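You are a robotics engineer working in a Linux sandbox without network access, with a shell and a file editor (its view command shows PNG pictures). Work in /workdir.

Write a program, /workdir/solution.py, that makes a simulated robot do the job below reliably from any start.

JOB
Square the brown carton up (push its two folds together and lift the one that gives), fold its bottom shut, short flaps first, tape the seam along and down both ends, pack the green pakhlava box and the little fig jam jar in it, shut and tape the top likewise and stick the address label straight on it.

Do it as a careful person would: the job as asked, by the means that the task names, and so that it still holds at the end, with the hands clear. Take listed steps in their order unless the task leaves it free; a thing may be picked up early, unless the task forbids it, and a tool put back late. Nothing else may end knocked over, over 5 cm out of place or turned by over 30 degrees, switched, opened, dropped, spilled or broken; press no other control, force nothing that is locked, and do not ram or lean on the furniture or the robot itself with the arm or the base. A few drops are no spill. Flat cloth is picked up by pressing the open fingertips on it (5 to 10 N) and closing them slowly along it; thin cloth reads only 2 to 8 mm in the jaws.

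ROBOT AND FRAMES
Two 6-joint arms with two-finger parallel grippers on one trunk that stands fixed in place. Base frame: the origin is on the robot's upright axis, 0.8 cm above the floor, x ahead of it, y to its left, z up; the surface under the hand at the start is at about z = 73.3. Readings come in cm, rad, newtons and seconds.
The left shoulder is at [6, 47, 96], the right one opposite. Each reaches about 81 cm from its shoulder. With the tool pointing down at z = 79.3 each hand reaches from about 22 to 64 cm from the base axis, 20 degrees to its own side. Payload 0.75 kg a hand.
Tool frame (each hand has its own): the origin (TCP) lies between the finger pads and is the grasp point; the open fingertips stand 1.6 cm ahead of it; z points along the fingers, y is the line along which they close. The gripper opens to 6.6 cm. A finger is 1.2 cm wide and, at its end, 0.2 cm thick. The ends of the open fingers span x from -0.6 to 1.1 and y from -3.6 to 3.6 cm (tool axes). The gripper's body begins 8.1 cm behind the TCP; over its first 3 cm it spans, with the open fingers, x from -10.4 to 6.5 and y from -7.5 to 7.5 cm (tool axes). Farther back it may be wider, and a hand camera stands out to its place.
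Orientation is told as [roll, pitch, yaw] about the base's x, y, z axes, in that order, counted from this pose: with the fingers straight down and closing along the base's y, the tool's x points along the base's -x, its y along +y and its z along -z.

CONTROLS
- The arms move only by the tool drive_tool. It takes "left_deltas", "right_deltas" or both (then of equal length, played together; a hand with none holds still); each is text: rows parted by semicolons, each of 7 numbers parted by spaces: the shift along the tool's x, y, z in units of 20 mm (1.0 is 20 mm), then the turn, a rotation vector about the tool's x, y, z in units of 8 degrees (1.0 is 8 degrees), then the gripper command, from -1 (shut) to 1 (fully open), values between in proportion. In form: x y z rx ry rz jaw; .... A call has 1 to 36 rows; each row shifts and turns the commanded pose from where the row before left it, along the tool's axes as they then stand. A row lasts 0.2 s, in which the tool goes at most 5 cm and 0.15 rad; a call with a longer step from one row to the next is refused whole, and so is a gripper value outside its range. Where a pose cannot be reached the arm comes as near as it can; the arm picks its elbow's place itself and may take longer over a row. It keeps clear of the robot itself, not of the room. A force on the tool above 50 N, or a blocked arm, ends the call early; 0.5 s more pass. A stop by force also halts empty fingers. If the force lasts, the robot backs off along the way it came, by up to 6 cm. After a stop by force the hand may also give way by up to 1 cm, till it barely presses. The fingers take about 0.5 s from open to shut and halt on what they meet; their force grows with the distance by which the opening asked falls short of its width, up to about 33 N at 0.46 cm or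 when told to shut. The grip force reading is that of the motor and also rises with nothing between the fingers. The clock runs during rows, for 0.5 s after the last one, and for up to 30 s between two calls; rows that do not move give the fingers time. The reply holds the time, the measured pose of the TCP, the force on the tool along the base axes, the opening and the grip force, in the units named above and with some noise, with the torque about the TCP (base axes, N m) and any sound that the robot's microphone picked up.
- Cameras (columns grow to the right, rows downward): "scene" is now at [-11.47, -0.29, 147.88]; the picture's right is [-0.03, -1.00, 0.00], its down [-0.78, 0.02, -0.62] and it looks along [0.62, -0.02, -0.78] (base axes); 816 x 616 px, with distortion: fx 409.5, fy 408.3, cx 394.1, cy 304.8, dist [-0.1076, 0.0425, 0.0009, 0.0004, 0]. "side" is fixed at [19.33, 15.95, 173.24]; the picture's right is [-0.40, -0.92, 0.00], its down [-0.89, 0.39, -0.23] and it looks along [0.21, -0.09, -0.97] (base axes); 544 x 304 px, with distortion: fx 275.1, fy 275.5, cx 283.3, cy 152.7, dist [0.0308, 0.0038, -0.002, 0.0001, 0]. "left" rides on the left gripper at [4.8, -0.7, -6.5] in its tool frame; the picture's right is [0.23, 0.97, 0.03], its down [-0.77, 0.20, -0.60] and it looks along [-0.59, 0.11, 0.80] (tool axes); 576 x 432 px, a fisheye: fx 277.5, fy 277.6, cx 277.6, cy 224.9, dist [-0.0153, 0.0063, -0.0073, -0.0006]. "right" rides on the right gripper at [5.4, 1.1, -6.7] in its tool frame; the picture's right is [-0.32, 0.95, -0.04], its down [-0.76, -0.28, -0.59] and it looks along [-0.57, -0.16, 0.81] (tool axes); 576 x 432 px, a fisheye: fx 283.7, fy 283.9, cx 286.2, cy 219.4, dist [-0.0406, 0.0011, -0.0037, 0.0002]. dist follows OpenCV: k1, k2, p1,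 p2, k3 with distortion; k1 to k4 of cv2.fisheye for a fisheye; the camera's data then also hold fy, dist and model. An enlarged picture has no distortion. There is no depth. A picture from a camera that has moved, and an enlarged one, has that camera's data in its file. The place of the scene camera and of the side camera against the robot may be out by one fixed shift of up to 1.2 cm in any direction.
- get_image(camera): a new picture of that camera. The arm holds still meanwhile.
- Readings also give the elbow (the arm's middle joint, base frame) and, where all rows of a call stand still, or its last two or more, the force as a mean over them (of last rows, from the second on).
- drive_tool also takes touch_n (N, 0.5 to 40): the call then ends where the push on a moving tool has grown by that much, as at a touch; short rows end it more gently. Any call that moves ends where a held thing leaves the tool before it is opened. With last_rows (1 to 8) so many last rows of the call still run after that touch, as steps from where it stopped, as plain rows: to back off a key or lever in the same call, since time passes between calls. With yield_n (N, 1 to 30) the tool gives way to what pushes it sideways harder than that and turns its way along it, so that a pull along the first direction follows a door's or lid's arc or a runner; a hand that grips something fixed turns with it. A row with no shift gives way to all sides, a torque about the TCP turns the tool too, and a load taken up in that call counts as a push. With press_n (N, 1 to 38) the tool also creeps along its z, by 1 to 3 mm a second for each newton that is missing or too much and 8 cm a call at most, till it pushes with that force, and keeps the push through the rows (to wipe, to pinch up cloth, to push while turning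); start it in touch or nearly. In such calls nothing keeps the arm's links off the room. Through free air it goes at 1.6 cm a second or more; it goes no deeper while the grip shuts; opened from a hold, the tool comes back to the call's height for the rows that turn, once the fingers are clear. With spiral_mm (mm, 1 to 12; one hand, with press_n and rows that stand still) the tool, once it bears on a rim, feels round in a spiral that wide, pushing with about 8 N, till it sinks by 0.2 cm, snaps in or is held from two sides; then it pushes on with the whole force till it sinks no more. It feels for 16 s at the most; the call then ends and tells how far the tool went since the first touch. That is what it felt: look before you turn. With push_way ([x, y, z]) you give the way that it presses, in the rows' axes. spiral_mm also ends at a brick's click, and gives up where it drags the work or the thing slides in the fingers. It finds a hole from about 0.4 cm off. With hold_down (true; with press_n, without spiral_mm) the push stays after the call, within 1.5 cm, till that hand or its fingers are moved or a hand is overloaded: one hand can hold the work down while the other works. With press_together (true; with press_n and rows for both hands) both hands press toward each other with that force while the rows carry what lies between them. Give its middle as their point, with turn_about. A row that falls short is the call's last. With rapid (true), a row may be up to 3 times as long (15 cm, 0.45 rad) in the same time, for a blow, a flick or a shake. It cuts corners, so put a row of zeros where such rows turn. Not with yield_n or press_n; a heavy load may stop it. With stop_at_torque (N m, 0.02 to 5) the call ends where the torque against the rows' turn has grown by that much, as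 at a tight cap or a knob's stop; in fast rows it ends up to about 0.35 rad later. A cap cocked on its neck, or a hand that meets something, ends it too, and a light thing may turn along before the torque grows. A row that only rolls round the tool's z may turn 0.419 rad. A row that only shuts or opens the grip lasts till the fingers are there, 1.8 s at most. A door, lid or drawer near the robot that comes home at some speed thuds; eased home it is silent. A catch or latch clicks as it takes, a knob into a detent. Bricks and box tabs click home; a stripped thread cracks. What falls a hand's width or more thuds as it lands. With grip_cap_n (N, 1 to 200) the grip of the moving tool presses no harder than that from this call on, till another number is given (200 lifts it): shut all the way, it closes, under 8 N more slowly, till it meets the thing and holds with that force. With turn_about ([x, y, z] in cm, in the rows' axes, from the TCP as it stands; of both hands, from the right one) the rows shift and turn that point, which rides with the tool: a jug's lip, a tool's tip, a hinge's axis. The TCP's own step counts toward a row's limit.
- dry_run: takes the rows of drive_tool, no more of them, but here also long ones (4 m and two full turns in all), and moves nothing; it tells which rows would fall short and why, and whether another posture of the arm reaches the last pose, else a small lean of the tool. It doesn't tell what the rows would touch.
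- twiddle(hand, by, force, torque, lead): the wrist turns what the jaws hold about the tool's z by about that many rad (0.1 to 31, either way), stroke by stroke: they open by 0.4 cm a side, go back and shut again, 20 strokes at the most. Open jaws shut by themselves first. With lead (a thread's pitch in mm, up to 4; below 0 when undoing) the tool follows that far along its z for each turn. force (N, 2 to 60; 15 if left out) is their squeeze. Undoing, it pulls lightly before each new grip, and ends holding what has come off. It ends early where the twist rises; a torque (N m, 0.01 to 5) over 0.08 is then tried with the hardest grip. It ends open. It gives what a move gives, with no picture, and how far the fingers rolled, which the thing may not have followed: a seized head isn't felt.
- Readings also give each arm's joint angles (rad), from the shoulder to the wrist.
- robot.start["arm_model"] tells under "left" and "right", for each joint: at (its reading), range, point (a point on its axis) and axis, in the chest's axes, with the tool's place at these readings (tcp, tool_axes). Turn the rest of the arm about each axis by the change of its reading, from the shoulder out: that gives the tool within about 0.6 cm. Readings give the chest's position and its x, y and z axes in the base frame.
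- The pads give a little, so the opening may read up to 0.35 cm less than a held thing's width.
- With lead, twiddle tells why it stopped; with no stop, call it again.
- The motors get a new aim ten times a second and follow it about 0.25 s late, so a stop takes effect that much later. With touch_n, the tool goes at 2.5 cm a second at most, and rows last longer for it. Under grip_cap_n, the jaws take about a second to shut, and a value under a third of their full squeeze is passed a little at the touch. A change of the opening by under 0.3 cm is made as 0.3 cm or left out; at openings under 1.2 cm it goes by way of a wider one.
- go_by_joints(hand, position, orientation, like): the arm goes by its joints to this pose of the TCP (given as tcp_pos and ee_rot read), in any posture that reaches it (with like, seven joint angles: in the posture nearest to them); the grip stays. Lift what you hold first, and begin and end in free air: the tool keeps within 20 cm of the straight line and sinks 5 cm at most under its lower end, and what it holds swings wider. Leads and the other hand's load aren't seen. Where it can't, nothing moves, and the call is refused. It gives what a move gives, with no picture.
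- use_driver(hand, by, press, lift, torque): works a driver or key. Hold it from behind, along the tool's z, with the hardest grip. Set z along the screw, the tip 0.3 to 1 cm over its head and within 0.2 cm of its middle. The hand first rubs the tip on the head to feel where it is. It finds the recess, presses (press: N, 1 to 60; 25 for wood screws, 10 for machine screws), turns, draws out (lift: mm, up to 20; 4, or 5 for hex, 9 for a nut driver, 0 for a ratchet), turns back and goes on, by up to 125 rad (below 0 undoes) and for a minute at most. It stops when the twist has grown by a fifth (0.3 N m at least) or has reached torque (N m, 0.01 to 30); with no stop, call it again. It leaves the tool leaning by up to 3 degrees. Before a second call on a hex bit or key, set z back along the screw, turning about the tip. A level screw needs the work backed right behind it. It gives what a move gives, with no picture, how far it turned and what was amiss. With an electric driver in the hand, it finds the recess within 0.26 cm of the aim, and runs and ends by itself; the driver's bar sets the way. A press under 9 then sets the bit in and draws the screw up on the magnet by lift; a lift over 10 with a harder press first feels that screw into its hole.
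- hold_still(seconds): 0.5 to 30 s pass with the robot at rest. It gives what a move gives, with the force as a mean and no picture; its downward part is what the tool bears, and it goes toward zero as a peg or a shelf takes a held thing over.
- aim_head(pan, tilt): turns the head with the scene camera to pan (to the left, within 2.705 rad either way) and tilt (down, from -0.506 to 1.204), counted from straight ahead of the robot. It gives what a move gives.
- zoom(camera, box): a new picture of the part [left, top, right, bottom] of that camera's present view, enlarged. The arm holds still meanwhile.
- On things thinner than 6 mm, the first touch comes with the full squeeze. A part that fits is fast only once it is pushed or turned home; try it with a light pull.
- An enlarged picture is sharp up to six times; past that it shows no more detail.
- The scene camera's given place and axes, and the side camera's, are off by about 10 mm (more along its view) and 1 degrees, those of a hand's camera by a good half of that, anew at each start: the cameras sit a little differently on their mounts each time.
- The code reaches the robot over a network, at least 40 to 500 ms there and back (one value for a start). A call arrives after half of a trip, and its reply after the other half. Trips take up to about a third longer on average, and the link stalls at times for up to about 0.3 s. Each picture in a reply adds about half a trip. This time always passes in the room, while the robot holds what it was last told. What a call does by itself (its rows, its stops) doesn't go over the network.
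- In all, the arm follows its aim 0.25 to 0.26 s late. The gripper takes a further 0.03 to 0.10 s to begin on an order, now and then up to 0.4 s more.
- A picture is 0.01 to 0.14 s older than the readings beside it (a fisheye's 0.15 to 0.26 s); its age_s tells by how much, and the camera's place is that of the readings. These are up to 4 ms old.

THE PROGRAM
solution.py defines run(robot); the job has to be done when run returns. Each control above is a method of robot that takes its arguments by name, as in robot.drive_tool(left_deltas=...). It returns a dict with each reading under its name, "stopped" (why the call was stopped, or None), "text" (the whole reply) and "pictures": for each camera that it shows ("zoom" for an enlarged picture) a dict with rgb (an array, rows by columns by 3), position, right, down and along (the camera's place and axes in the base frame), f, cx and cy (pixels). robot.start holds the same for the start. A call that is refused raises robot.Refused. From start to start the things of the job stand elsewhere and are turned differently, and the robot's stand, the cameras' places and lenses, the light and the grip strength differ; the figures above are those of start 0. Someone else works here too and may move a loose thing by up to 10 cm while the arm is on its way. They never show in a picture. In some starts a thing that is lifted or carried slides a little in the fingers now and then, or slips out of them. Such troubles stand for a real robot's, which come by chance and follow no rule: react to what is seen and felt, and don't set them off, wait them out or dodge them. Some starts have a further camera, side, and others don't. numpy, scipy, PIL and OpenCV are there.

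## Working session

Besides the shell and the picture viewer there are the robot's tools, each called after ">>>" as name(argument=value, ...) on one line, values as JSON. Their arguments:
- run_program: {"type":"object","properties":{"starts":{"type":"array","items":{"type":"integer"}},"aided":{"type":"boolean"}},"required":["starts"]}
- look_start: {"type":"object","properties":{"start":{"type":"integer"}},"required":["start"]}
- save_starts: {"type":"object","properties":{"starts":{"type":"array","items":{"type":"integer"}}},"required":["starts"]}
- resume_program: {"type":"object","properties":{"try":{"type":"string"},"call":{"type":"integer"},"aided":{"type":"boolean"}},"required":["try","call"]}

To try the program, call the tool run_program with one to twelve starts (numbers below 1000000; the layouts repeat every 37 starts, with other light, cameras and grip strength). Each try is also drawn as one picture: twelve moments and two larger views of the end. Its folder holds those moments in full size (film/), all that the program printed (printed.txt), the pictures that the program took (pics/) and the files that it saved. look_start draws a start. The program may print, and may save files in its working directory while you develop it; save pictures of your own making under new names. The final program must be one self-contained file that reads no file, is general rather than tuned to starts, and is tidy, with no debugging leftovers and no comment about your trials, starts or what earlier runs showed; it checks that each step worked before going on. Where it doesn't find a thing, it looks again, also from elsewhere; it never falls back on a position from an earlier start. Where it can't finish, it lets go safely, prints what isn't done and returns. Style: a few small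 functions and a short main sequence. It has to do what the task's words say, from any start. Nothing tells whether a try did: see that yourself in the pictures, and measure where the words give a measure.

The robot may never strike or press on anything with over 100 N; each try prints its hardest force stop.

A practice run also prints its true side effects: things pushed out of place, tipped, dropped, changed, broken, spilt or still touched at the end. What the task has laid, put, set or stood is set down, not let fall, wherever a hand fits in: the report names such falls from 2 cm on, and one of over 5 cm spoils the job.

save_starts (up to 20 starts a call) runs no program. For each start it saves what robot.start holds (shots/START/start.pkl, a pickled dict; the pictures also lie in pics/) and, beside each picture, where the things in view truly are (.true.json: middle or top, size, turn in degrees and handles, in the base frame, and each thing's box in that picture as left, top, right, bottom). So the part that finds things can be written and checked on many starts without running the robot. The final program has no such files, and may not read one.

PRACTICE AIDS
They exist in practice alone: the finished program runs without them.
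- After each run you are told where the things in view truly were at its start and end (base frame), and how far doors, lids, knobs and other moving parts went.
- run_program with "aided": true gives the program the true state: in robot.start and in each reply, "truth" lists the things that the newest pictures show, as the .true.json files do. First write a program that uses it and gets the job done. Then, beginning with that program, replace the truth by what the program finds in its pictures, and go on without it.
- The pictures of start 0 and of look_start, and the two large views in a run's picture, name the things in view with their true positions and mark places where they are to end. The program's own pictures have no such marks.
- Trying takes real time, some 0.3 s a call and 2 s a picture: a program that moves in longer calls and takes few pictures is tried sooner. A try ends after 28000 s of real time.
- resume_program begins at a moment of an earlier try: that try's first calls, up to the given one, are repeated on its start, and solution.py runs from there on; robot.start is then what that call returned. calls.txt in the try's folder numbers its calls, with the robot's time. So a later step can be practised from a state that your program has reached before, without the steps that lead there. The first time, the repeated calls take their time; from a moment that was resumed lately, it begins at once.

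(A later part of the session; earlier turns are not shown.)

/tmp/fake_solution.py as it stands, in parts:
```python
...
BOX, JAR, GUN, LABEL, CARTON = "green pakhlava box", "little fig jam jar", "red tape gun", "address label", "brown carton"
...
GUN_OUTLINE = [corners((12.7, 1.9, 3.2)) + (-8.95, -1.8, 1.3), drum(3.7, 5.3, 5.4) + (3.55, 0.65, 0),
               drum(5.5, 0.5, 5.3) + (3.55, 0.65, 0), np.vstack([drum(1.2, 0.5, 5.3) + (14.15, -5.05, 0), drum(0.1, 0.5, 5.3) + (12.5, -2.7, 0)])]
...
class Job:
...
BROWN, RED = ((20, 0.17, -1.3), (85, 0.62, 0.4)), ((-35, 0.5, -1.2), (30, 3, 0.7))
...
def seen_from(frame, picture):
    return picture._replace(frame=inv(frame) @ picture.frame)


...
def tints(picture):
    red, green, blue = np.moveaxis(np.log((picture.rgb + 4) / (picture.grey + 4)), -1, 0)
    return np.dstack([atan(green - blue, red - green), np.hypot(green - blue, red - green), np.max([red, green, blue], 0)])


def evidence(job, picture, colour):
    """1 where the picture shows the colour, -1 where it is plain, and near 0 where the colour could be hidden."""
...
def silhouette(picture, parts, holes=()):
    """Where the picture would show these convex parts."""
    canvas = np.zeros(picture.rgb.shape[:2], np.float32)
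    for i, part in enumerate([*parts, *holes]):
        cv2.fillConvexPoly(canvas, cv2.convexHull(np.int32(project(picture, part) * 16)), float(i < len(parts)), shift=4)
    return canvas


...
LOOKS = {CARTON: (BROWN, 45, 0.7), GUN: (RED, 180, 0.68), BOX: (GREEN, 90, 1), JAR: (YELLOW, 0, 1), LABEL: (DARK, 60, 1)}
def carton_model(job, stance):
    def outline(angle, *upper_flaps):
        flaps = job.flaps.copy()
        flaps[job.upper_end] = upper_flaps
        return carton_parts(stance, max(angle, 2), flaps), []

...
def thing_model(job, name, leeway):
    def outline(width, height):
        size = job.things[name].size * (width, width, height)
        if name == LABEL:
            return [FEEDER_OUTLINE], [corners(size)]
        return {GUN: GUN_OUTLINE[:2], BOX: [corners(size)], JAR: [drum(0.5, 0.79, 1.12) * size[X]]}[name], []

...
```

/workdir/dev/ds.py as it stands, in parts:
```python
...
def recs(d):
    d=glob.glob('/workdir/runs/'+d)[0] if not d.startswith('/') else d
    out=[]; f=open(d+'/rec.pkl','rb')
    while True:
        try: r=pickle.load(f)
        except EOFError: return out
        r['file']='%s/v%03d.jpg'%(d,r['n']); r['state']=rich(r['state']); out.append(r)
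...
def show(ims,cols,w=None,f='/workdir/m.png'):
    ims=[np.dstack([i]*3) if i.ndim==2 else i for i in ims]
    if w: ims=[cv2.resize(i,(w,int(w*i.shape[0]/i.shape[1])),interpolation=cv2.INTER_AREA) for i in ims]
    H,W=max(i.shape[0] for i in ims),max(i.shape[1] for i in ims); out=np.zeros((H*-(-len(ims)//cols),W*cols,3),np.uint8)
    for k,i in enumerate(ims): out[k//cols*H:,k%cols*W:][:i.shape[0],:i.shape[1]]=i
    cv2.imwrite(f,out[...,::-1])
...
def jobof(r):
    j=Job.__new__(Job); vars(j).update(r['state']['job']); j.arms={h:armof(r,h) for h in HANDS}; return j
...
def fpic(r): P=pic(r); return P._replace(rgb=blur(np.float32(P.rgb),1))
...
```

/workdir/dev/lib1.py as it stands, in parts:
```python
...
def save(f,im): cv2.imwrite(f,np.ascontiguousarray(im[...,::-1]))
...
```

```bash
cd /workdir && ls runs/133_start67/v2[2-6]*.jpg; python3 - <<'E'
from PIL import Image
fs=['v227','v239','v249','v261']
ims=[Image.open(f'/workdir/runs/133_start67/{f}.jpg') for f in fs]
print([i.size for i in ims])
w,h=640,480
m=Image.new('RGB',(2*w,2*h))
for k,i in enumerate(ims): m.paste(i.resize((w,h)),((k%2)*w,(k//2)*h))
m.save('/workdir/m.png')
E
cat src/z_dev.py; cat dev/ds.py; ls dev
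```

```text
runs/133_start67/v220.jpg
runs/133_start67/v223.jpg
runs/133_start67/v226.jpg
runs/133_start67/v227.jpg
runs/133_start67/v229.jpg
runs/133_start67/v239.jpg
runs/133_start67/v249.jpg
runs/133_start67/v259.jpg
runs/133_start67/v261.jpg
runs/133_start67/v263.jpg
runs/133_start67/v265.jpg
[(816, 612), (816, 612), (816, 612), (816, 612)]


# ======================= DEV HOOK =======================
import pickle, traceback, time
np.set_printoptions(precision=1, suppress=True, linewidth=200)
_LOG = open('log.txt', 'w'); _REC = open('rec.pkl', 'wb'); _N = [CALL0, 0.0, '']
NAMES = 'ready survey aside room square t1 bshort bfar bnear blong btape t2 t3 slide spread box jar back tshort tfar tnear tlong ttape label lay press'.split()
def log(*a): print(*a, file=_LOG, flush=True)
def F(v, n=1): return ','.join('%.*f' % (n, x) for x in v)
def FF(T): return F(place(T)) + '/%.0f' % yaw_of(T)
class Spy:
    def __init__(s, r): s.r = r; s.start = r.start; s.Refused = r.Refused; s.truth = {}
    def __getattr__(s, name):
        def f(**k):
            r = getattr(s.r, name)(**k); _N[0] += 1; _N[1] = r.get('clock', _N[1]); s.last = r
            if r.get('pictures') and name == 'zoom': s.truth = {t['name']: t for t in r.get('truth', [])}; s.pic = r['pictures']['zoom']; s.cam = k['camera']
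            return r
        return f
_call = Arms.call
def call(self, control, **k):
    try: _call(self, control, **k)
    finally:
        r = self.robot.last
        who = [f for f in traceback.extract_stack() if f.name not in ('call', 'spy', 'play', 'glide', 'move', 'run', '<lambda>', 'wait', 'attempt', 'sweep')][-1]
        hs = [h for h in HANDS if h + '_deltas' in k or k.get('hand') == h]
        extra = [l for l in r['text'].split('\n') if not l.startswith(('clock', 'left_', 'right_', 'left joints', 'right joints', 'chest', 'head', 'stops so'))]
        log('  .', _N[0], '%s:%d' % (who.name, who.lineno), *['%s e=%s r%.0f F=%s w%.1f' % (h[0], F(place(self[h].at - self[h].pose)), norm(difference(self[h].at, self[h].pose)[3:]), F(r.get(h + '_ft_force', []), 0), self[h].opening) for h in hs], *([] if FAKE else extra))
        a = self[RIGHT]
        if who.name == 'roll': log('    roller', F(place(inv(JOB.rim) @ a.at @ a.nose)), 'q', F(a.measured, 0))
        if who.name == 'open_to': log('    chord', '%.2f' % norm(place(a.at @ shift(y=-a.opening / 2) - self[LEFT].at @ shift(-0.5))))
        if _N[2] in OPT.get('trace', '').split(','):
            look_at(JOB, CARTON); record(JOB, 'trace')
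            if CARTON in JOB.robot.truth: log('     ', _N[0], FF(inv(JOB.carton) @ true_carton(JOB)), true_text(JOB))
Arms.call = call
def true_carton(job):
    T = job.robot.truth; c = T.get(CARTON)
    if not c: return None
    st = job.stance; yaw = c['yaw'] if st == 1 else wrap(c['yaw'] + 70, 180) - 70
    th = [t['now'] for n, t in T.items() if n.endswith(('left wall', 'right wall'))] + [180 - t['now'] for n, t in T.items() if n.endswith('back wall')] + [88]
    return spot(*c['centre'][:2], job.table, yaw) @ shift(7.5 * cos(th[0]), {2: 7.7, 4: -7.7}.get(st, 0))
def true_text(job):
    T = job.robot.truth; c = T.get(CARTON)
    if not c: return ''
    dz = c['centre'][2] - job.table - [.2, .2, 12.7, 15.6, 5.3][job.stance]; dt = c.get('tilt', 0) - [0, 0, 90, 180, 90][job.stance]
    return ('dz%.1f tilt %s ' % (dz, dt) if abs(dz) > .55 or abs(dt) > 1 else '') + ' '.join(sorted(''.join(w[0] for w in n.split()[2:4])[::-1] + '=%d' % t['now'] for n, t in T.items() if abs(t.get('now', 0)) > 2.5 and 'back wall' not in n))
def record(job, kind, **extra):
    if FAKE: return
    cv2.imwrite('v%03d.jpg' % _N[0], np.ascontiguousarray(job.robot.pic['rgb'][..., ::-1]), [cv2.IMWRITE_JPEG_QUALITY, 96, cv2.IMWRITE_JPEG_SAMPLING_FACTOR, cv2.IMWRITE_JPEG_SAMPLING_FACTOR_444])
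    pickle.dump(dict(n=_N[0], kind=kind, cam=job.robot.cam, step=_N[2], pic={k: v for k, v in job.robot.pic.items() if k != 'rgb'}, truth=job.robot.truth, state=snapshot(job), **extra), _REC); _REC.flush()
def plain(v):
    if isinstance(v, Block): return ('B', v.frame, v.size)
    if isinstance(v, Load): return ('L', [plain(x) for x in v])
    if isinstance(v, dict): return {k: plain(x) for k, x in v.items() if k != 'rgb'}
    if isinstance(v, list): return [plain(x) for x in v]
    return v
def rich(v):
    if isinstance(v, tuple) and len(v) == 2 and isinstance(v[0], str): return Load(*rich(v[1]))
    if isinstance(v, tuple) and len(v) == 3 and isinstance(v[0], str): return Block(*v[1:])
    if isinstance(v, dict): return {k: rich(x) for k, x in v.items()}
    if isinstance(v, list): return [rich(x) for x in v]
    return v
def snapshot(job): return plain(dict(job={k: v for k, v in vars(job).items() if k not in ('robot', 'arms')}, arms={h: vars(a) for h, a in job.arms.items()}))
def wrapped(name, after):
    inner = globals()[name]
    def f(*a):
        out = inner(*a)
        try: after(out, *a)
        except Exception as e: log('hook error', name, repr(e))
        return out
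    globals()[name] = f
def _located(out, job, picture, model):
    q, f, v = out; record(job, model.name, frame=picture.frame, grey=picture.grey, result=out); t = job.robot.truth.get(model.name)
    T = None if not t else true_carton(job) if model.name == CARTON else spot(*t['centre'], t['yaw'])
    log(' ', _N[0], 'SEE', model.name.split()[-1], job.robot.cam[0], 'q%.2f' % q, FF(f), 'd', FF(inv(model.frame) @ f), 'v', F(v[:1] if model.name == CARTON else v * 100, 0), *(['err', F(place(f - T)[:2]) + '/%.1f' % wrap(yaw_of(f) - yaw_of(T), 180), true_text(job) if model.name == CARTON else ''] if t else []))
wrapped('locate', _located)
def _gun(out, job, *_):
    a = job.arms[RIGHT]; record(job, 'held ' + GUN); t = job.robot.truth.get(GUN); log('  gun: grip', F(place(a.load.grip)), 'dip %.0f' % atan(-a.load.grip[2, 2], a.load.grip[0, 2]), 'true', t and F(carried(inv(a.at @ inv(a.load.grip)), [t['centre']])[0] - (0, 0, 2.9)))
wrapped('find_gun_in_hand', _gun)
def _tape(out, picture, xs, zs):
    c = [np.log(np.median(colours_at(picture, xs, y + np.linspace(-0.8, 0.8, 9), zs), 0) + 4) for y in (-4.8, 0, 4.8)]; d = c[1] - (c[0] + c[2]) / 2
    if np.size(xs) == 1 and zs[1] > -2: record(JOB, 'tape', frame=JOB.rim @ picture.frame)
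    if not out or abs(np.mean(xs)) > 9: log('  TAPE %.0f' % np.mean(xs), '%.2f' % (d @ (2, -1, 0)), F(d * 100, 0), out)
wrapped('shows_tape', _tape)
def _packed(out, job, name): record(job, 'packed ' + name); log('  PACKED', out)
wrapped('is_packed', _packed)
wrapped('feeder_is_bare', lambda out, job: (record(job, 'bare'), log('  BARE', _N[0], out)))
wrapped('calibrate', lambda out, job: log('CAL cam', F(difference(job.mount, np.eye(4)), 2), *[F(a.zeros, 2) for a in job.arms.values()]))
wrapped('choose_spots', lambda out, job: log('  work', FF(job.work_spot), 'pack', FF(job.pack_spot), 'edge', FF(job.edge), 'table %.2f' % job.table, *[F(job.things[n].size) for n in (BOX, JAR)]))
wrapped('roomiest', lambda i, *rooms: log('  rooms', traceback.extract_stack()[-3].name, i, F(np.array(rooms)[:, i])))
wrapped('best_fit', lambda out, signs, shape, spans: spans == [4, 4, 30] and log('  LABEL', F(out), '%.2f' % np.average(signs, weights=shape(*out))))
_back = back_off
def back_off(job):
    import sys
    log('RETRY', sys.exc_info()[1]); _back(job)
if FAKE:
    def find(job, name, leeway=0):
        look_at(job, name)
        if name == CARTON:
            return job.carton
        if _N[2] == 'survey':
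            t = job.robot.truth[name]; job.things[name] = Block(spot(*t['centre'][:2], job.table + 7.5 * (name == LABEL), t['yaw']), np.array(t['size']) * ((.83, .83, 1) if name == JAR else 1))
        return job.things[name].frame
    def find_table(job): look(job, (45, 0, 74), 9); job.table = job.robot.truth[CARTON]['foot_top_z'][0]; job.edge = spot(np.clip(place(true_carton(job))[0] - 13, 21, 31.5), -5, job.table, 0)
    def find_flat_carton(job): look(job, (45, 0, 74), 9); job.carton = spot(*job.robot.truth[CARTON]['centre'][:2], job.table, job.robot.truth[CARTON]['yaw']) @ shift(7.5)
    def find_wall(job): return Block(shift(0, job.robot.truth[GUN]['centre'][1] - 41, 74), (200, 20, 100))
    def see_fingertips(picture, arm, reach): return [(t, project(picture, place(arm.at @ shift(*t)))) for t in np.array([(0, 3, 0), (0, -3, 0)])]
    def touch_down(job, hand, pose, height): job.arms.move(hand, pose)
    def find_gun_in_hand(job, *_): job.arms[RIGHT].load = job.arms[RIGHT].load._replace(grip=aim(-2.9, -1.75, 1, 0, 41, 180))
    def confirm_flaps(job, which, angle): job.upper_flaps[which] = angle
    def find_fallen_gun(job): return ON_PLATE, None
    def roller_beside_seam(job): return 0
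    def is_packed(job, name): job.park(); return True
    def is_spread(job): job.park(); return True
    find_stance = check_label = shows_tape = feeder_is_bare = lambda *a: True
def run(robot):
    global JOB
    spy = Spy(robot)
    if RESUME: spy.start = spy.hold_still(seconds=0.5)
    JOB = job = Job(spy); first = 0
    if RESUME:
        s = rich(pickle.loads(RESUME)); vars(job).update(s['job']); first = NAMES.index(FROM)
        if 'gun_home' in s['job'] and job.gun_home: job.gun_places = [job.gun_home.frame]
        job.lens['rgb'] = np.zeros((616, 816, 3), np.uint8)
        for h in HANDS: vars(job.arms[h]).update(s['arms'][h]); job.arms[h].read(spy.start)
    try:
        for name, (_, *step) in list(zip(NAMES, STEPS, strict=True))[first:]:
            _N[2] = name; log('STEP', name, _N[0], 't=%.0f' % _N[1]); pickle.dump((_N[0], snapshot(job)), open('at_%s.pkl' % name, 'wb'))
            if name == UNTIL: break
            attempt(job, *step)
        log('DONE', _N[0], 't=%.0f' % _N[1])
    except Exception as e:
        log('FAILED', _N[2], repr(e), [(f.name, f.lineno) for f in traceback.extract_tb(e.__traceback__)[1:]])
        if isinstance(e, Trouble): give_up(job)
    if not FAKE and job.carton is not None:
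        look_at(job, CARTON); record(job, 'end')
"""dataset helpers"""
import glob,pickle,sys,os
exec(''.join(open(f).read() for f in sorted(glob.glob('/workdir/src/[a-y]_*.py'))))
np.set_printoptions(precision=2,suppress=True,linewidth=200)
def rich(v):
    if isinstance(v, tuple) and len(v) == 2 and isinstance(v[0], str): return Load(*rich(v[1]))
    if isinstance(v, tuple) and len(v) == 3 and isinstance(v[0], str): return Block(*v[1:])
    if isinstance(v, dict): return {k: rich(x) for k, x in v.items()}
    if isinstance(v, list): return [rich(x) for x in v]
    return v
def recs(d):
    d=glob.glob('/workdir/runs/'+d)[0] if not d.startswith('/') else d
    out=[]; f=open(d+'/rec.pkl','rb')
    while True:
        try: r=pickle.load(f)
        except EOFError: return out
        r['file']='%s/v%03d.jpg'%(d,r['n']); r['state']=rich(r['state']); out.append(r)
def pic(r): return Picture(cv2.imread(r['file'])[...,::-1].copy(),camera_frame(r['pic'])@r['state']['job']['mount'],r['pic']['f'],(r['pic']['cx'],r['pic']['cy']),r.get('grey',0))
def rectify(c,frame,w,h,res):
    i,j=np.meshgrid(np.arange(int(w*res)),np.arange(int(h*res)))
    uv=project(c,carried(frame,np.stack([i/res-w/2,h/2-j/res,0*i],-1))).astype(np.float32)
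    return cv2.remap(np.ascontiguousarray(c.rgb),uv[...,0],uv[...,1],cv2.INTER_CUBIC)
def show(ims,cols,w=None,f='/workdir/m.png'):
    ims=[np.dstack([i]*3) if i.ndim==2 else i for i in ims]
    if w: ims=[cv2.resize(i,(w,int(w*i.shape[0]/i.shape[1])),interpolation=cv2.INTER_AREA) for i in ims]
    H,W=max(i.shape[0] for i in ims),max(i.shape[1] for i in ims); out=np.zeros((H*-(-len(ims)//cols),W*cols,3),np.uint8)
    for k,i in enumerate(ims): out[k//cols*H:,k%cols*W:][:i.shape[0],:i.shape[1]]=i
    cv2.imwrite(f,out[...,::-1])
def F(v, n=1): return ','.join('%.*f' % (n, x) for x in v)
def FF(T): return F(place(T)) + '/%.0f' % yaw_of(T)
def armof(r,h):
    a=Arm.__new__(Arm); vars(a).update(r['state']['arms'][h]); return a
def jobof(r):
    j=Job.__new__(Job); vars(j).update(r['state']['job']); j.arms={h:armof(r,h) for h in HANDS}; return j
def true_state(r):
    """frame, angle, flaps of the carton in a record"""
    T=r['truth']; J=r['state']['job']; c=T[CARTON]; st=J['stance']; yaw=wrap(c['yaw']+70,180)-70
    th=([t['now'] for n,t in T.items() if n.endswith(('left wall','right wall'))]+[180-t['now'] for n,t in T.items() if n.endswith('back wall')]+[88])[0]
    fl=J['flaps'].copy()
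    for e,en,order in((0,'bottom',('left','right','back','front')),(1,'top',('left','right','front','back'))):
        for i,s in enumerate(order):
            t=T.get(f'brown carton {s} {en} flap')
            if t: fl[e,i]=t['now']
    return spot(*c['centre'][:2],r['table'],yaw)@shift(7.5*cos(th),{2:7.7,4:-7.7}.get(st,0)),th,fl
def allrecs(*pats):
    for p in pats:
        for d in sorted(glob.glob('/workdir/runs/'+p)):
            R=recs(d); z=[r['truth'][CARTON]['foot_top_z'][0] for r in R if r['kind']=='wide' and CARTON in r['truth']][0]
            for r in R: r['table']=z; r['run']=d.split('/')[-1].replace('start','')
            yield R
def cyl(r,z0,z1): return np.array([(r*cos(a),r*sin(a),z) for a in range(0,360,20) for z in(z0,z1)])
def draw(P,parts,im=None,col=(0,255,255),crop=0):
    im=np.uint8(np.clip(P.rgb,0,255)).copy() if im is None else im
    for p in parts: cv2.polylines(im,[cv2.convexHull(np.int32(project(P,p)*16))],True,col,1,cv2.LINE_AA,4)
    if crop:
        uv=project(P,np.vstack(parts)); c=(uv.min(0)+uv.max(0))/2; h=max((uv.max(0)-uv.min(0))*(1,4/3))*crop
        im=cv2.getRectSubPix(im,(int(h),int(h*.75)),tuple(map(float,c)))
    return im
def prep(R):
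    w=[r for r in R if r['kind']=='wide'][1]; P=pic(w); t=rectify(P,spot(50,-5,74,-90),110,34,2).reshape(-1,3); grey=np.float32(np.median(t[t.min(1)>np.median(t.min(1))],0))
    for r in R: r['grey']=grey
    P=fpic(w); t=tints(P); s=np.float32(np.where(t[...,2]>-.45,1,-1))
    x,yaw=best_fit(s,lambda x,yaw: silhouette(P,[np.vstack([carried(spot(26+x,-5,w['table'],yaw),[(0,-45,0),(0,45,0)]),[(50,-50,74),(50,40,74)]])]),[10,10])
    for r in R: r['edge']=spot(26+x,-5,w['table'],yaw)
def fpic(r): P=pic(r); return P._replace(rgb=blur(np.float32(P.rgb),1))
def vjob(r):
    j=jobof(r); j.edge=r['edge']; j.table=r['table']; return j
cal.py
design.py
ds.py
e1.py
e10.py
e11.py
e12.py
e13.py
e14.py
e15.py
e16.py
e17.py
e18.py
e19.py
e2.py
e20.py
e21.py
e22.py
e23.py
e24.py
e25.py
e26.py
e27.py
e28.py
e29.py
e3.py
e30.py
e31.py
e4.py
e5.py
e6.py
e7.py
e8.py
e9.py
fake.py
fake2.py
gun.py
guns.json
kin.py
lib0.py
lib1.py
rl.py
sm.py
sq.py
st.py
st2.py
st3.py
sysid.py
t123.py
top.py
tp.py
tp2.py
up.py
vrep.py
vtest.py
vw.py
walls.pkl
x1.py
x106.py
x111.py
x115.py
x117.py
x119.py
x121.py
x124.py
x129.py
x131.py
x132.py
x2.py
x3.py
x4.py
x5.py
xw.py
```

View /workdir/m.png

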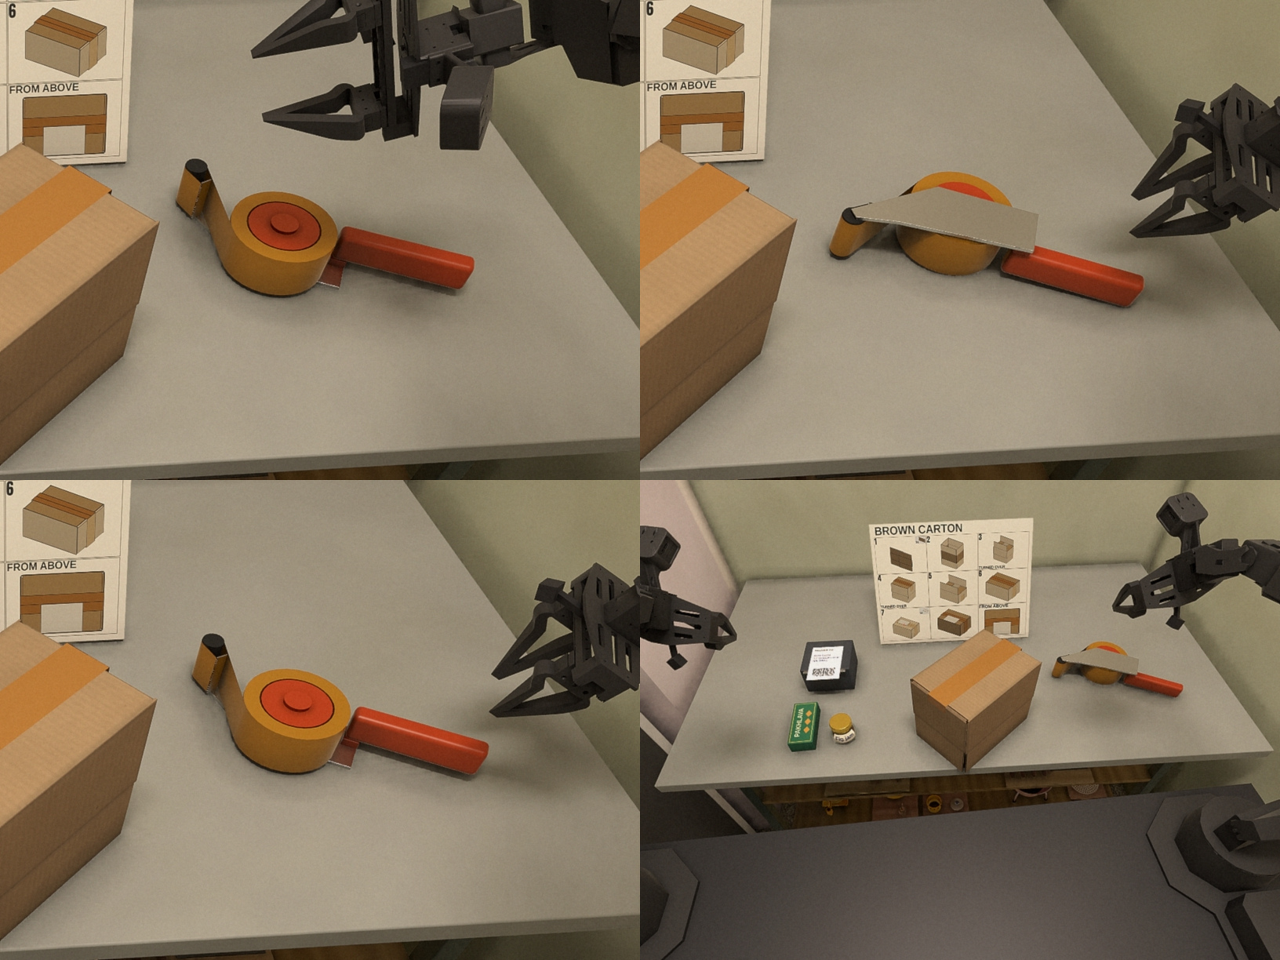

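```bash
cd /workdir && cat src/c_things.py; cat > /tmp/g1.py <<'E'
import sys; sys.path.insert(0,'dev')
from ds import *
R=recs('133_start67')
ims=[]
for n in (227,239):
    r=[r for r in R if r['n']==n][0]
    P=fpic(r); j=jobof(r)
    t=tints(P)
    ims+= [np.uint8(P.rgb), np.uint8((evidence(j,P,RED)+1)*127), np.uint8(np.clip(t[...,0]*3+60,0,255)*(t[...,1]>.5))]
show(ims,3,480)
E
python3 /tmp/g1.py
```

```text
# ------------------------------------------------------------------ the things of the job

BOX, JAR, GUN, LABEL, CARTON = "green pakhlava box", "little fig jam jar", "red tape gun", "address label", "brown carton"
SIZES = {BOX: (12, 5.5, 3.35), JAR: (4.5, 4.5, 5), GUN: (30.7, 12.5, 5.8), LABEL: (7.6, 11.4, 0)}  # the jar's is its lid's width
LONG, SHORT, WALL, FLAP, CARD = 22, 15, 10.1, 7.7, 0.4  # the carton's inner sizes
END, SIDE = LONG / 2 + CARD, SHORT / 2 + CARD
FOLD, BRIM = (LONG + SHORT) / 2, WALL / 2 + FLAP  # half its length and width when flat
BOTTOM_NEAR, BOTTOM_UP, TOP_NEAR, TOP_UP = range(1, 5)  # the carton's stances, a quarter turn apart
MIDDLE_HEIGHT = {BOTTOM_NEAR: SIDE, BOTTOM_UP: BRIM + 0.1, TOP_NEAR: SIDE, TOP_UP: WALL / 2 + 0.2}
BOTTOM, TOP = range(2)
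SHORT_FLAPS, LONG_FLAPS = slice(0, 2), slice(2, 4)  # of an end's left, right, far and near flap
ROLLER = shift(14.15, -5.05, 2.9)  # in the frame of the gun as it lies, x from its handle forward
GUN_PARTS = [Block(shift(-8.9, -1.75), (13, 2.4, 4.7)), Block(shift(3.55, 0.65), (11, 7.5, 5.8)),
             Block(shift(3.55, 0.65), (7.5, 11, 5.8)), Block(shift(12, -3.5), (7, 6, 5.8))]
GUN_BALLS = np.array([(-13.5, -1.75, 2.9, 2.2), (-9.5, -1.75, 2.9, 2.2), (13.5, -4.3, 2.9, 2.9)]
                     + [(3.55 + 3 * cos(angle), 0.65 + 3 * sin(angle), 2.9, 2.9) for angle in range(0, 360, 60)])
# The red handle and hub, then the roll and the roller with the blade.
GUN_OUTLINE = [corners((12.7, 1.9, 3.2)) + (-8.95, -1.8, 1.3), drum(3.7, 5.3, 5.4) + (3.55, 0.65, 0),
               drum(5.5, 0.5, 5.3) + (3.55, 0.65, 0), np.vstack([drum(1.2, 0.5, 5.3) + (14.15, -5.05, 0), drum(0.1, 0.5, 5.3) + (12.5, -2.7, 0)])]
GUN_PLATE = [(-4, -3.6, 0), (-4, 2.1, 0), (6.6, 2, 0), (14.6, -5.1, 0), (13.9, -6.1, 0)]
# How the gun may come to rest after a fall, from a frame on the table under it.
ON_PLATE, ON_EDGE, UPSIDE_DOWN = shift(z=[0, 4.4, 5.55]) @ spin(Y, [0, -6.5, -4]) @ spin(X, [0, 90, 180])
FEEDER = Block(shift(0, 2.6, -7.5), (12, 11.8, 7.5))  # in the frame of the label
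FEEDER_OUTLINE = corners((11.7, 10.8, 7.5)) + (0, 3, -7.5)


def carton_parts(stance, angle, flaps):
    """The corners of the carton's body and of each flap, from the table under its middle; angle is that between its walls."""
    lean, depth = SHORT / 2 * cos(angle), SHORT / 2 * sin(angle)
    middle = shift(z=depth + CARD if stance % 2 else MIDDLE_HEIGHT[stance]) @ spin(X, -90 * stance)
    walls = middle @ spot([-LONG / 2, LONG / 2, -lean, lean], [0, 0, depth, -depth], 0, [270 - angle, 90 - angle, 90, -90])
    sheets = np.array([corners((CARD, width, 1)) + (CARD / 2, 0, 0) for width in (SHORT, SHORT, LONG, LONG)])
    parts = [np.vstack(carried(walls, (sheets - (0, 0, 0.5)) * (1, 1, WALL)))]
    for end, angles in ((-1, flaps[BOTTOM, [0, 1, 3, 2]]), (1, flaps[TOP])):
        hinges = walls @ shift(z=end * (WALL / 2 - np.array([CARD, CARD, 0, 0]))) @ spin(Y, -end * angles)
        parts += list(carried(hinges, sheets * (1, 0.96, end * FLAP)))
    return parts


class Job:
    """The robot and all that is known of the work."""

    def __init__(self, robot):
        self.robot, self.arms = robot, Arms(robot)
        self.table = 74  # to within a cm or two, until it is measured
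        self.grey = self.edge = None  # the table's colour and near edge
        self.lens, self.mount = None, np.eye(4)  # the scene camera, and its true place against the stated one
        self.things, self.limits = {}, []
        self.carton, self.stance, self.angle, self.flaps = None, BOTTOM_NEAR, 2, np.zeros((2, 4))
        self.work_spot = self.pack_spot = None
        self.gun_places = []  # where it was found, then where it was laid aside
        self.retry = 0  # which variant of the present step is being tried

    @property
    def rim(self):
        """The carton's frame at the upper edge of its walls."""
        return self.carton @ shift(z=MIDDLE_HEIGHT[self.stance] + WALL / 2)

    @property
    def flat(self):
        """The frame that the lying carton would have if it sank flat."""
        return self.carton @ shift(SHORT / 2 * (1 - cos(self.angle)))

    @property
    def upper_end(self):
        return TOP if self.stance == TOP_UP else BOTTOM

    @property
    def upper_flaps(self):
        return self.flaps[self.upper_end]

    def note(self, name, frame):
        self.things[name] = self.things[name]._replace(frame=frame)

    def blocks(self, *names):
        found = []
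        for name in names:
            if name == CARTON and self.carton is not None:
                extent = abs(np.vstack(carton_parts(self.stance, self.angle, self.flaps))).max(0)
                found.append(Block(self.carton, extent * (2, 2, 1)))
            elif name in self.things:
                thing = self.things[name]
                parts = {GUN: GUN_PARTS, LABEL: [FEEDER, Block(shift(), thing.size)]}.get(name, [Block(shift(), thing.size)])
                found += [Block(thing.frame @ part.frame, part.size) for part in parts]
        return found

    def travel(self, ways):
        room = [Block(shift(), (300, 300, self.table)), PLATFORM, *BODY, *self.limits]
        self.arms.travel(ways, room + self.blocks(CARTON, *self.things))

    def park(self, *hands):
        self.travel({hand: Way(aim(42, 34 * SIDES[hand] - 4, self.table + 32, -20 * SIDES[hand], 45)) for hand in hands or HANDS})
```

View /workdir/m.png

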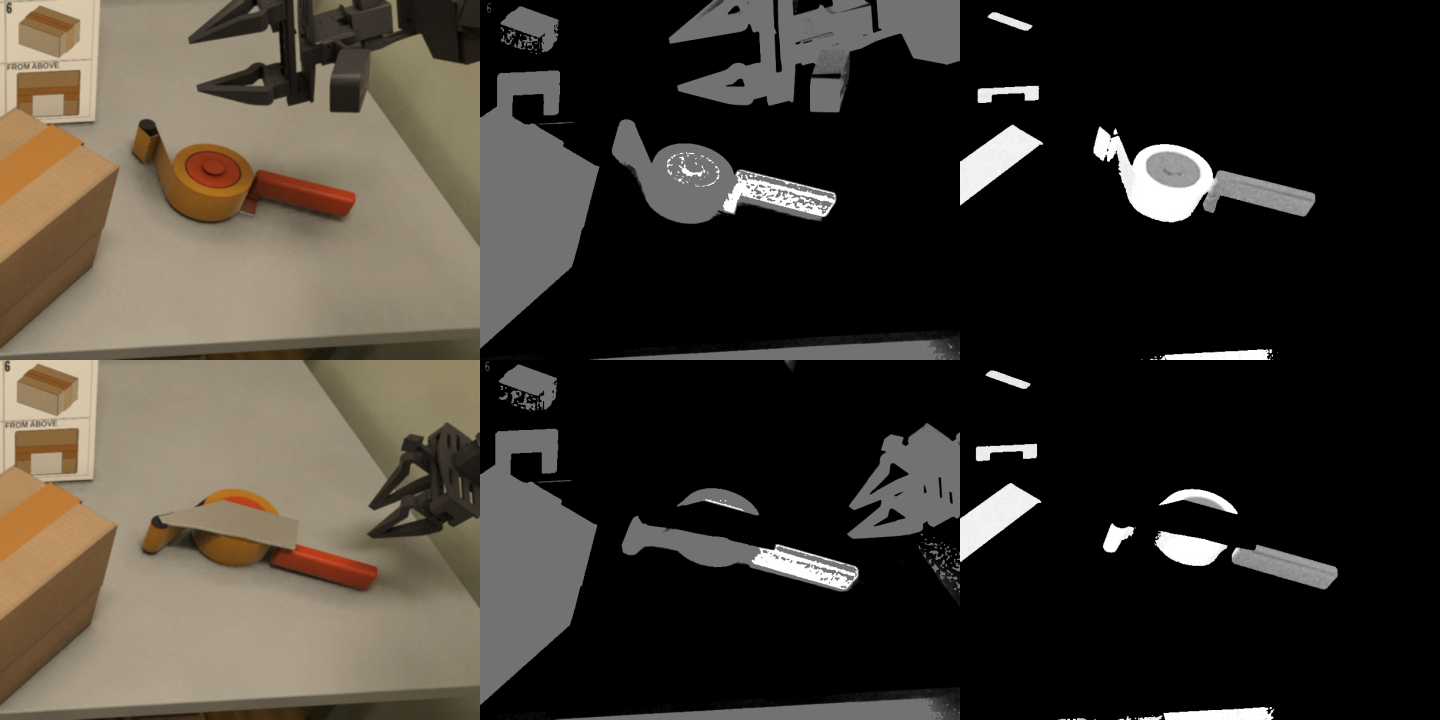

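```bash
cd /workdir && ls runs | sed 's/_start.*//' | sort -u | tail -30 | tr '\n' ' '; ls shots | wc -l; cat > /tmp/g2.py <<'E'
import sys; sys.path.insert(0,'dev')
from ds import *
import collections
seen=set(); D=collections.defaultdict(dict)
for d in sorted(glob.glob('/workdir/runs/*_start*'))[::-1]:
    s=d.split('start')[-1]
    if s in seen: continue
    try: R=recs(d)
    except Exception: continue
    R=[r for r in R if 'result' in r and 'frame' in r]
    if not any(r['step']=='survey' for r in R): continue
    seen.add(s)
    done=set()
    for r in R:
        k=r['kind']
        key=(k,r['cam'][0]=='s', r['step'] if k==CARTON and r['step'] in('survey','btape') else '')
        if key in done or k not in LOOKS: continue
        q,f,v=r['result']
        if q<LOOKS[k][2]*.8: continue
        try:
            P=fpic(r)._replace(frame=r['frame']); j=jobof(r)
            if k==CARTON: parts={'carton'+key[2]:carton_model(j,j.stance).outline(*v)}
            elif k==GUN: parts={'handle':([GUN_OUTLINE[0]],[]),'hub':([GUN_OUTLINE[1]],[]),'roll':([GUN_OUTLINE[2]],[GUN_OUTLINE[1]])}
            else: parts={k:thing_model(j,k,0).outline(*v)}
        except Exception as e: continue
        done.add(key); t=tints(P)
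        for n,p in parts.items():
            m=cv2.erode(silhouette(seen_from(f,P),*p),np.ones((7,7)))>0
            if m.sum()>30: D[n+' '+('s' if key[1] else 'h')][s]=np.percentile(t[m],[15,50,85],axis=0)
pickle.dump(dict(D),open('/tmp/cols.pkl','wb'))
for n,x in sorted(D.items()):
    a=np.array(list(x.values())); ks=list(x)
    print('%-24s n=%d'%(n,len(a)),*['%s: p15min %.2f med %.2f..%.2f..%.2f p85max %.2f |'%('HSB'[c],a[:,0,c].min(),a[:,1,c].min(),np.median(a[:,1,c]),a[:,1,c].max(),a[:,2,c].max()) for c in range(3)])
E
python3 /tmp/g2.py
```

```text
104 105 106 107 108 109 110 110x 111 112 113 114 115 116 117 118 119 120 121 122 123 124 125 126 128 129 130 131 132 133 35
address label s          n=91 H: p15min -167.68 med -145.62..-110.83..80.85 p85max 163.45 | S: p15min 0.02 med 0.05..0.08..0.14 p85max 0.17 | B: p15min -1.83 med -1.45..-1.07..-0.65 p85max -0.41 |
carton s                 n=91 H: p15min 26.71 med 29.66..54.00..71.54 p85max 72.40 | S: p15min 0.24 med 0.25..0.34..0.49 p85max 0.50 | B: p15min -0.23 med -0.21..-0.03..0.19 p85max 0.22 |
cartonbtape s            n=89 H: p15min 25.53 med 29.78..53.97..70.06 p85max 71.63 | S: p15min 0.24 med 0.27..0.36..0.52 p85max 0.58 | B: p15min -1.02 med -0.64..-0.43..-0.22 p85max 0.25 |
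cartonsurvey s           n=91 H: p15min 26.76 med 29.66..53.96..71.47 p85max 72.41 | S: p15min 0.01 med 0.25..0.34..0.49 p85max 0.50 | B: p15min -0.27 med -0.22..-0.03..0.19 p85max 0.21 |
green pakhlava box h     n=1 H: p15min 160.63 med 163.39..163.39..163.39 p85max 164.81 | S: p15min 0.74 med 0.80..0.80..0.80 p85max 0.85 | B: p15min -0.93 med -0.61..-0.61..-0.61 p85max -0.48 |
green pakhlava box s     n=91 H: p15min 84.59 med 145.42..154.39..162.69 p85max 164.42 | S: p15min 0.35 med 0.57..0.74..0.92 p85max 1.02 | B: p15min -1.11 med -0.65..-0.39..-0.17 p85max 0.32 |
handle h                 n=2 H: p15min 17.40 med 19.60..23.94..28.29 p85max 35.52 | S: p15min 0.11 med 0.82..0.85..0.87 p85max 1.00 | B: p15min -1.33 med -0.44..-0.33..-0.22 p85max 0.05 |
handle s                 n=91 H: p15min -9.00 med -7.79..4.58..29.13 p85max 31.87 | S: p15min 0.52 med 0.78..0.96..1.19 p85max 1.23 | B: p15min -0.86 med -0.75..-0.35..0.15 p85max 0.22 |
hub h                    n=2 H: p15min 17.70 med 19.17..24.61..30.06 p85max 31.00 | S: p15min 0.81 med 0.90..0.96..1.01 p85max 1.04 | B: p15min -0.12 med 0.08..0.09..0.10 p85max 0.15 |
hub s                    n=91 H: p15min -9.49 med -8.89..4.95..31.94 p85max 33.09 | S: p15min 0.82 med 0.84..1.02..1.20 p85max 1.23 | B: p15min -0.43 med -0.34..-0.02..0.18 p85max 0.20 |
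little fig jam jar h     n=17 H: p15min 70.87 med 71.35..75.22..82.20 p85max 82.55 | S: p15min 0.66 med 0.69..0.94..1.31 p85max 1.35 | B: p15min -0.65 med -0.32..0.02..0.22 p85max 0.25 |
little fig jam jar s     n=91 H: p15min 67.07 med 68.03..75.64..83.68 p85max 84.24 | S: p15min 0.63 med 0.69..0.91..1.35 p85max 1.37 | B: p15min -0.38 med -0.17..0.03..0.19 p85max 0.20 |
roll h                   n=2 H: p15min 58.39 med 63.71..65.85..68.00 p85max 70.79 | S: p15min 0.23 med 0.60..0.74..0.88 p85max 0.97 | B: p15min -0.44 med -0.18..-0.11..-0.04 p85max 0.11 |
roll s                   n=91 H: p15min 31.65 med 42.80..56.36..69.27 p85max 71.14 | S: p15min 0.51 med 0.60..0.74..1.03 p85max 1.12 | B: p15min -0.75 med -0.61..-0.34..-0.16 p85max 0.17 |
```

```bash
cd /workdir && cat > /tmp/g3.py <<'E'
import pickle,numpy as np
D=pickle.load(open('/tmp/cols.pkl','rb'))
ks=sorted(D['hub s'],key=lambda s:D['hub s'][s][1,0])
for s in ks[:6]+ks[-16:]:
    print(s.rjust(4),int(s)%37,*['%s %.0f/%.2f'%(n[:5],D[n][s][1,0],D[n][s][1,1]) for n in ('hub s','handle s','roll s','cartonsurvey s','little fig jam jar s','green pakhlava box s')])
A=np.array([[D[n][s][1,0] for n in ('hub s','roll s','cartonsurvey s','little fig jam jar s','green pakhlava box s')] for s in ks])
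print(np.corrcoef(A.T).round(2))
for i in range(5): print(np.sort(A[:,i]).round(0)[[0,1,2,3,4,5,-6,-5,-4,-3,-2,-1]])
for n in ('cartonsurvey s','cartonbtape s','little fig jam jar s'): print(n,np.sort([D[n][s][1,1] for s in D[n]]).round(2)[[0,1,2,3,4,-4,-3,-2,-1]])
print(np.sort([x[1,2] for x in D['address label s'].values()]).round(2)[-8:])
E
python3 /tmp/g3.py
```

```text
  96 22 hub s -9/1.13 handl -8/1.01 roll  45/0.63 carto 51/0.33 littl 73/0.93 green 157/0.72
 149 1 hub s -9/1.11 handl -8/1.02 roll  45/0.70 carto 58/0.36 littl 76/0.94 green 152/0.75
  89 15 hub s -8/1.02 handl -7/0.94 roll  49/0.66 carto 58/0.37 littl 72/0.74 green 153/0.74
  13 13 hub s -7/1.16 handl -6/1.07 roll  49/0.75 carto 54/0.36 littl 75/0.98 green 151/0.75
 155 7 hub s -7/1.10 handl -6/1.00 roll  48/0.65 carto 53/0.32 littl 72/0.81 green 149/0.74
  41 4 hub s -6/1.00 handl -6/0.91 roll  48/0.61 carto 52/0.33 littl 72/0.75 green 148/0.79
  60 23 hub s 15/0.84 handl 14/0.78 roll  60/0.65 carto 57/0.30 littl 78/0.96 green 159/0.73
  81 7 hub s 16/1.06 handl 15/0.99 roll  63/0.83 carto 58/0.35 littl 78/0.93 green 151/0.69
  79 5 hub s 17/0.87 handl 15/0.81 roll  60/0.64 carto 52/0.28 littl 78/0.93 green 155/0.73
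  78 4 hub s 18/0.95 handl 18/0.87 roll  61/0.73 carto 54/0.33 littl 72/0.77 green 160/0.63
 114 3 hub s 19/1.14 handl 19/1.04 roll  63/0.96 carto 55/0.34 littl 73/0.83 green 155/0.71
  11 11 hub s 19/0.89 handl 19/0.88 roll  63/0.74 carto 59/0.30 littl 74/0.79 green 150/0.72
  80 6 hub s 19/1.03 handl 19/0.94 roll  65/0.86 carto 64/0.39 littl 78/1.15 green 153/0.77
  63 26 hub s 19/0.95 handl 19/0.93 roll  63/0.80 carto 55/0.37 littl 76/0.81 green 156/0.76
  72 35 hub s 19/1.12 handl 18/1.03 roll  64/0.96 carto 66/0.49 littl 80/1.12 green 155/0.85
  26 26 hub s 19/1.13 handl 19/1.11 roll  65/1.03 carto 59/0.35 littl 79/0.99 green 154/0.72
  21 21 hub s 19/0.92 handl 18/0.82 roll  63/0.73 carto 59/0.36 littl 79/1.03 green 156/0.69
  90 16 hub s 20/1.06 handl 18/0.99 roll  65/0.98 carto 58/0.38 littl 76/0.95 green 156/0.67
 154 6 hub s 21/1.15 handl 20/1.03 roll  64/0.94 carto 48/0.37 littl 76/0.95 green 161/0.77
  14 14 hub s 21/1.01 handl 20/0.91 roll  67/0.86 carto 58/0.37 littl 80/1.01 green 152/0.77
  58 21 hub s 26/1.03 handl 26/0.91 roll  68/0.89 carto 57/0.32 littl 79/0.98 green 154/0.75
  67 30 hub s 32/1.12 handl 29/1.01 roll  69/1.03 carto 54/0.29 littl 77/0.93 green 156/0.67
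[[1.   0.93 0.24 0.28 0.22]
 [0.93 1.   0.39 0.4  0.15]
 [0.24 0.39 1.   0.49 0.04]
 [0.28 0.4  0.49 1.   0.16]
 [0.22 0.15 0.04 0.16 1.  ]]
[-9. -9. -8. -7. -7. -6. 19. 20. 21. 21. 26. 32.]
[43. 45. 45. 46. 48. 48. 65. 65. 65. 67. 68. 69.]
[30. 38. 42. 43. 44. 44. 64. 64. 64. 65. 66. 71.]
[68. 69. 70. 71. 71. 71. 80. 80. 81. 81. 82. 84.]
[145. 147. 147. 148. 148. 148. 161. 161. 162. 162. 163. 163.]
cartonsurvey s [0.25 0.27 0.28 0.28 0.29 0.41 0.41 0.43 0.49]
cartonbtape s [0.27 0.29 0.3  0.3  0.31 0.43 0.43 0.45 0.52]
little fig jam jar s [0.69 0.69 0.7  0.71 0.74 1.22 1.32 1.32 1.35]
[-0.89 -0.88 -0.85 -0.82 -0.79 -0.75 -0.69 -0.65]
```

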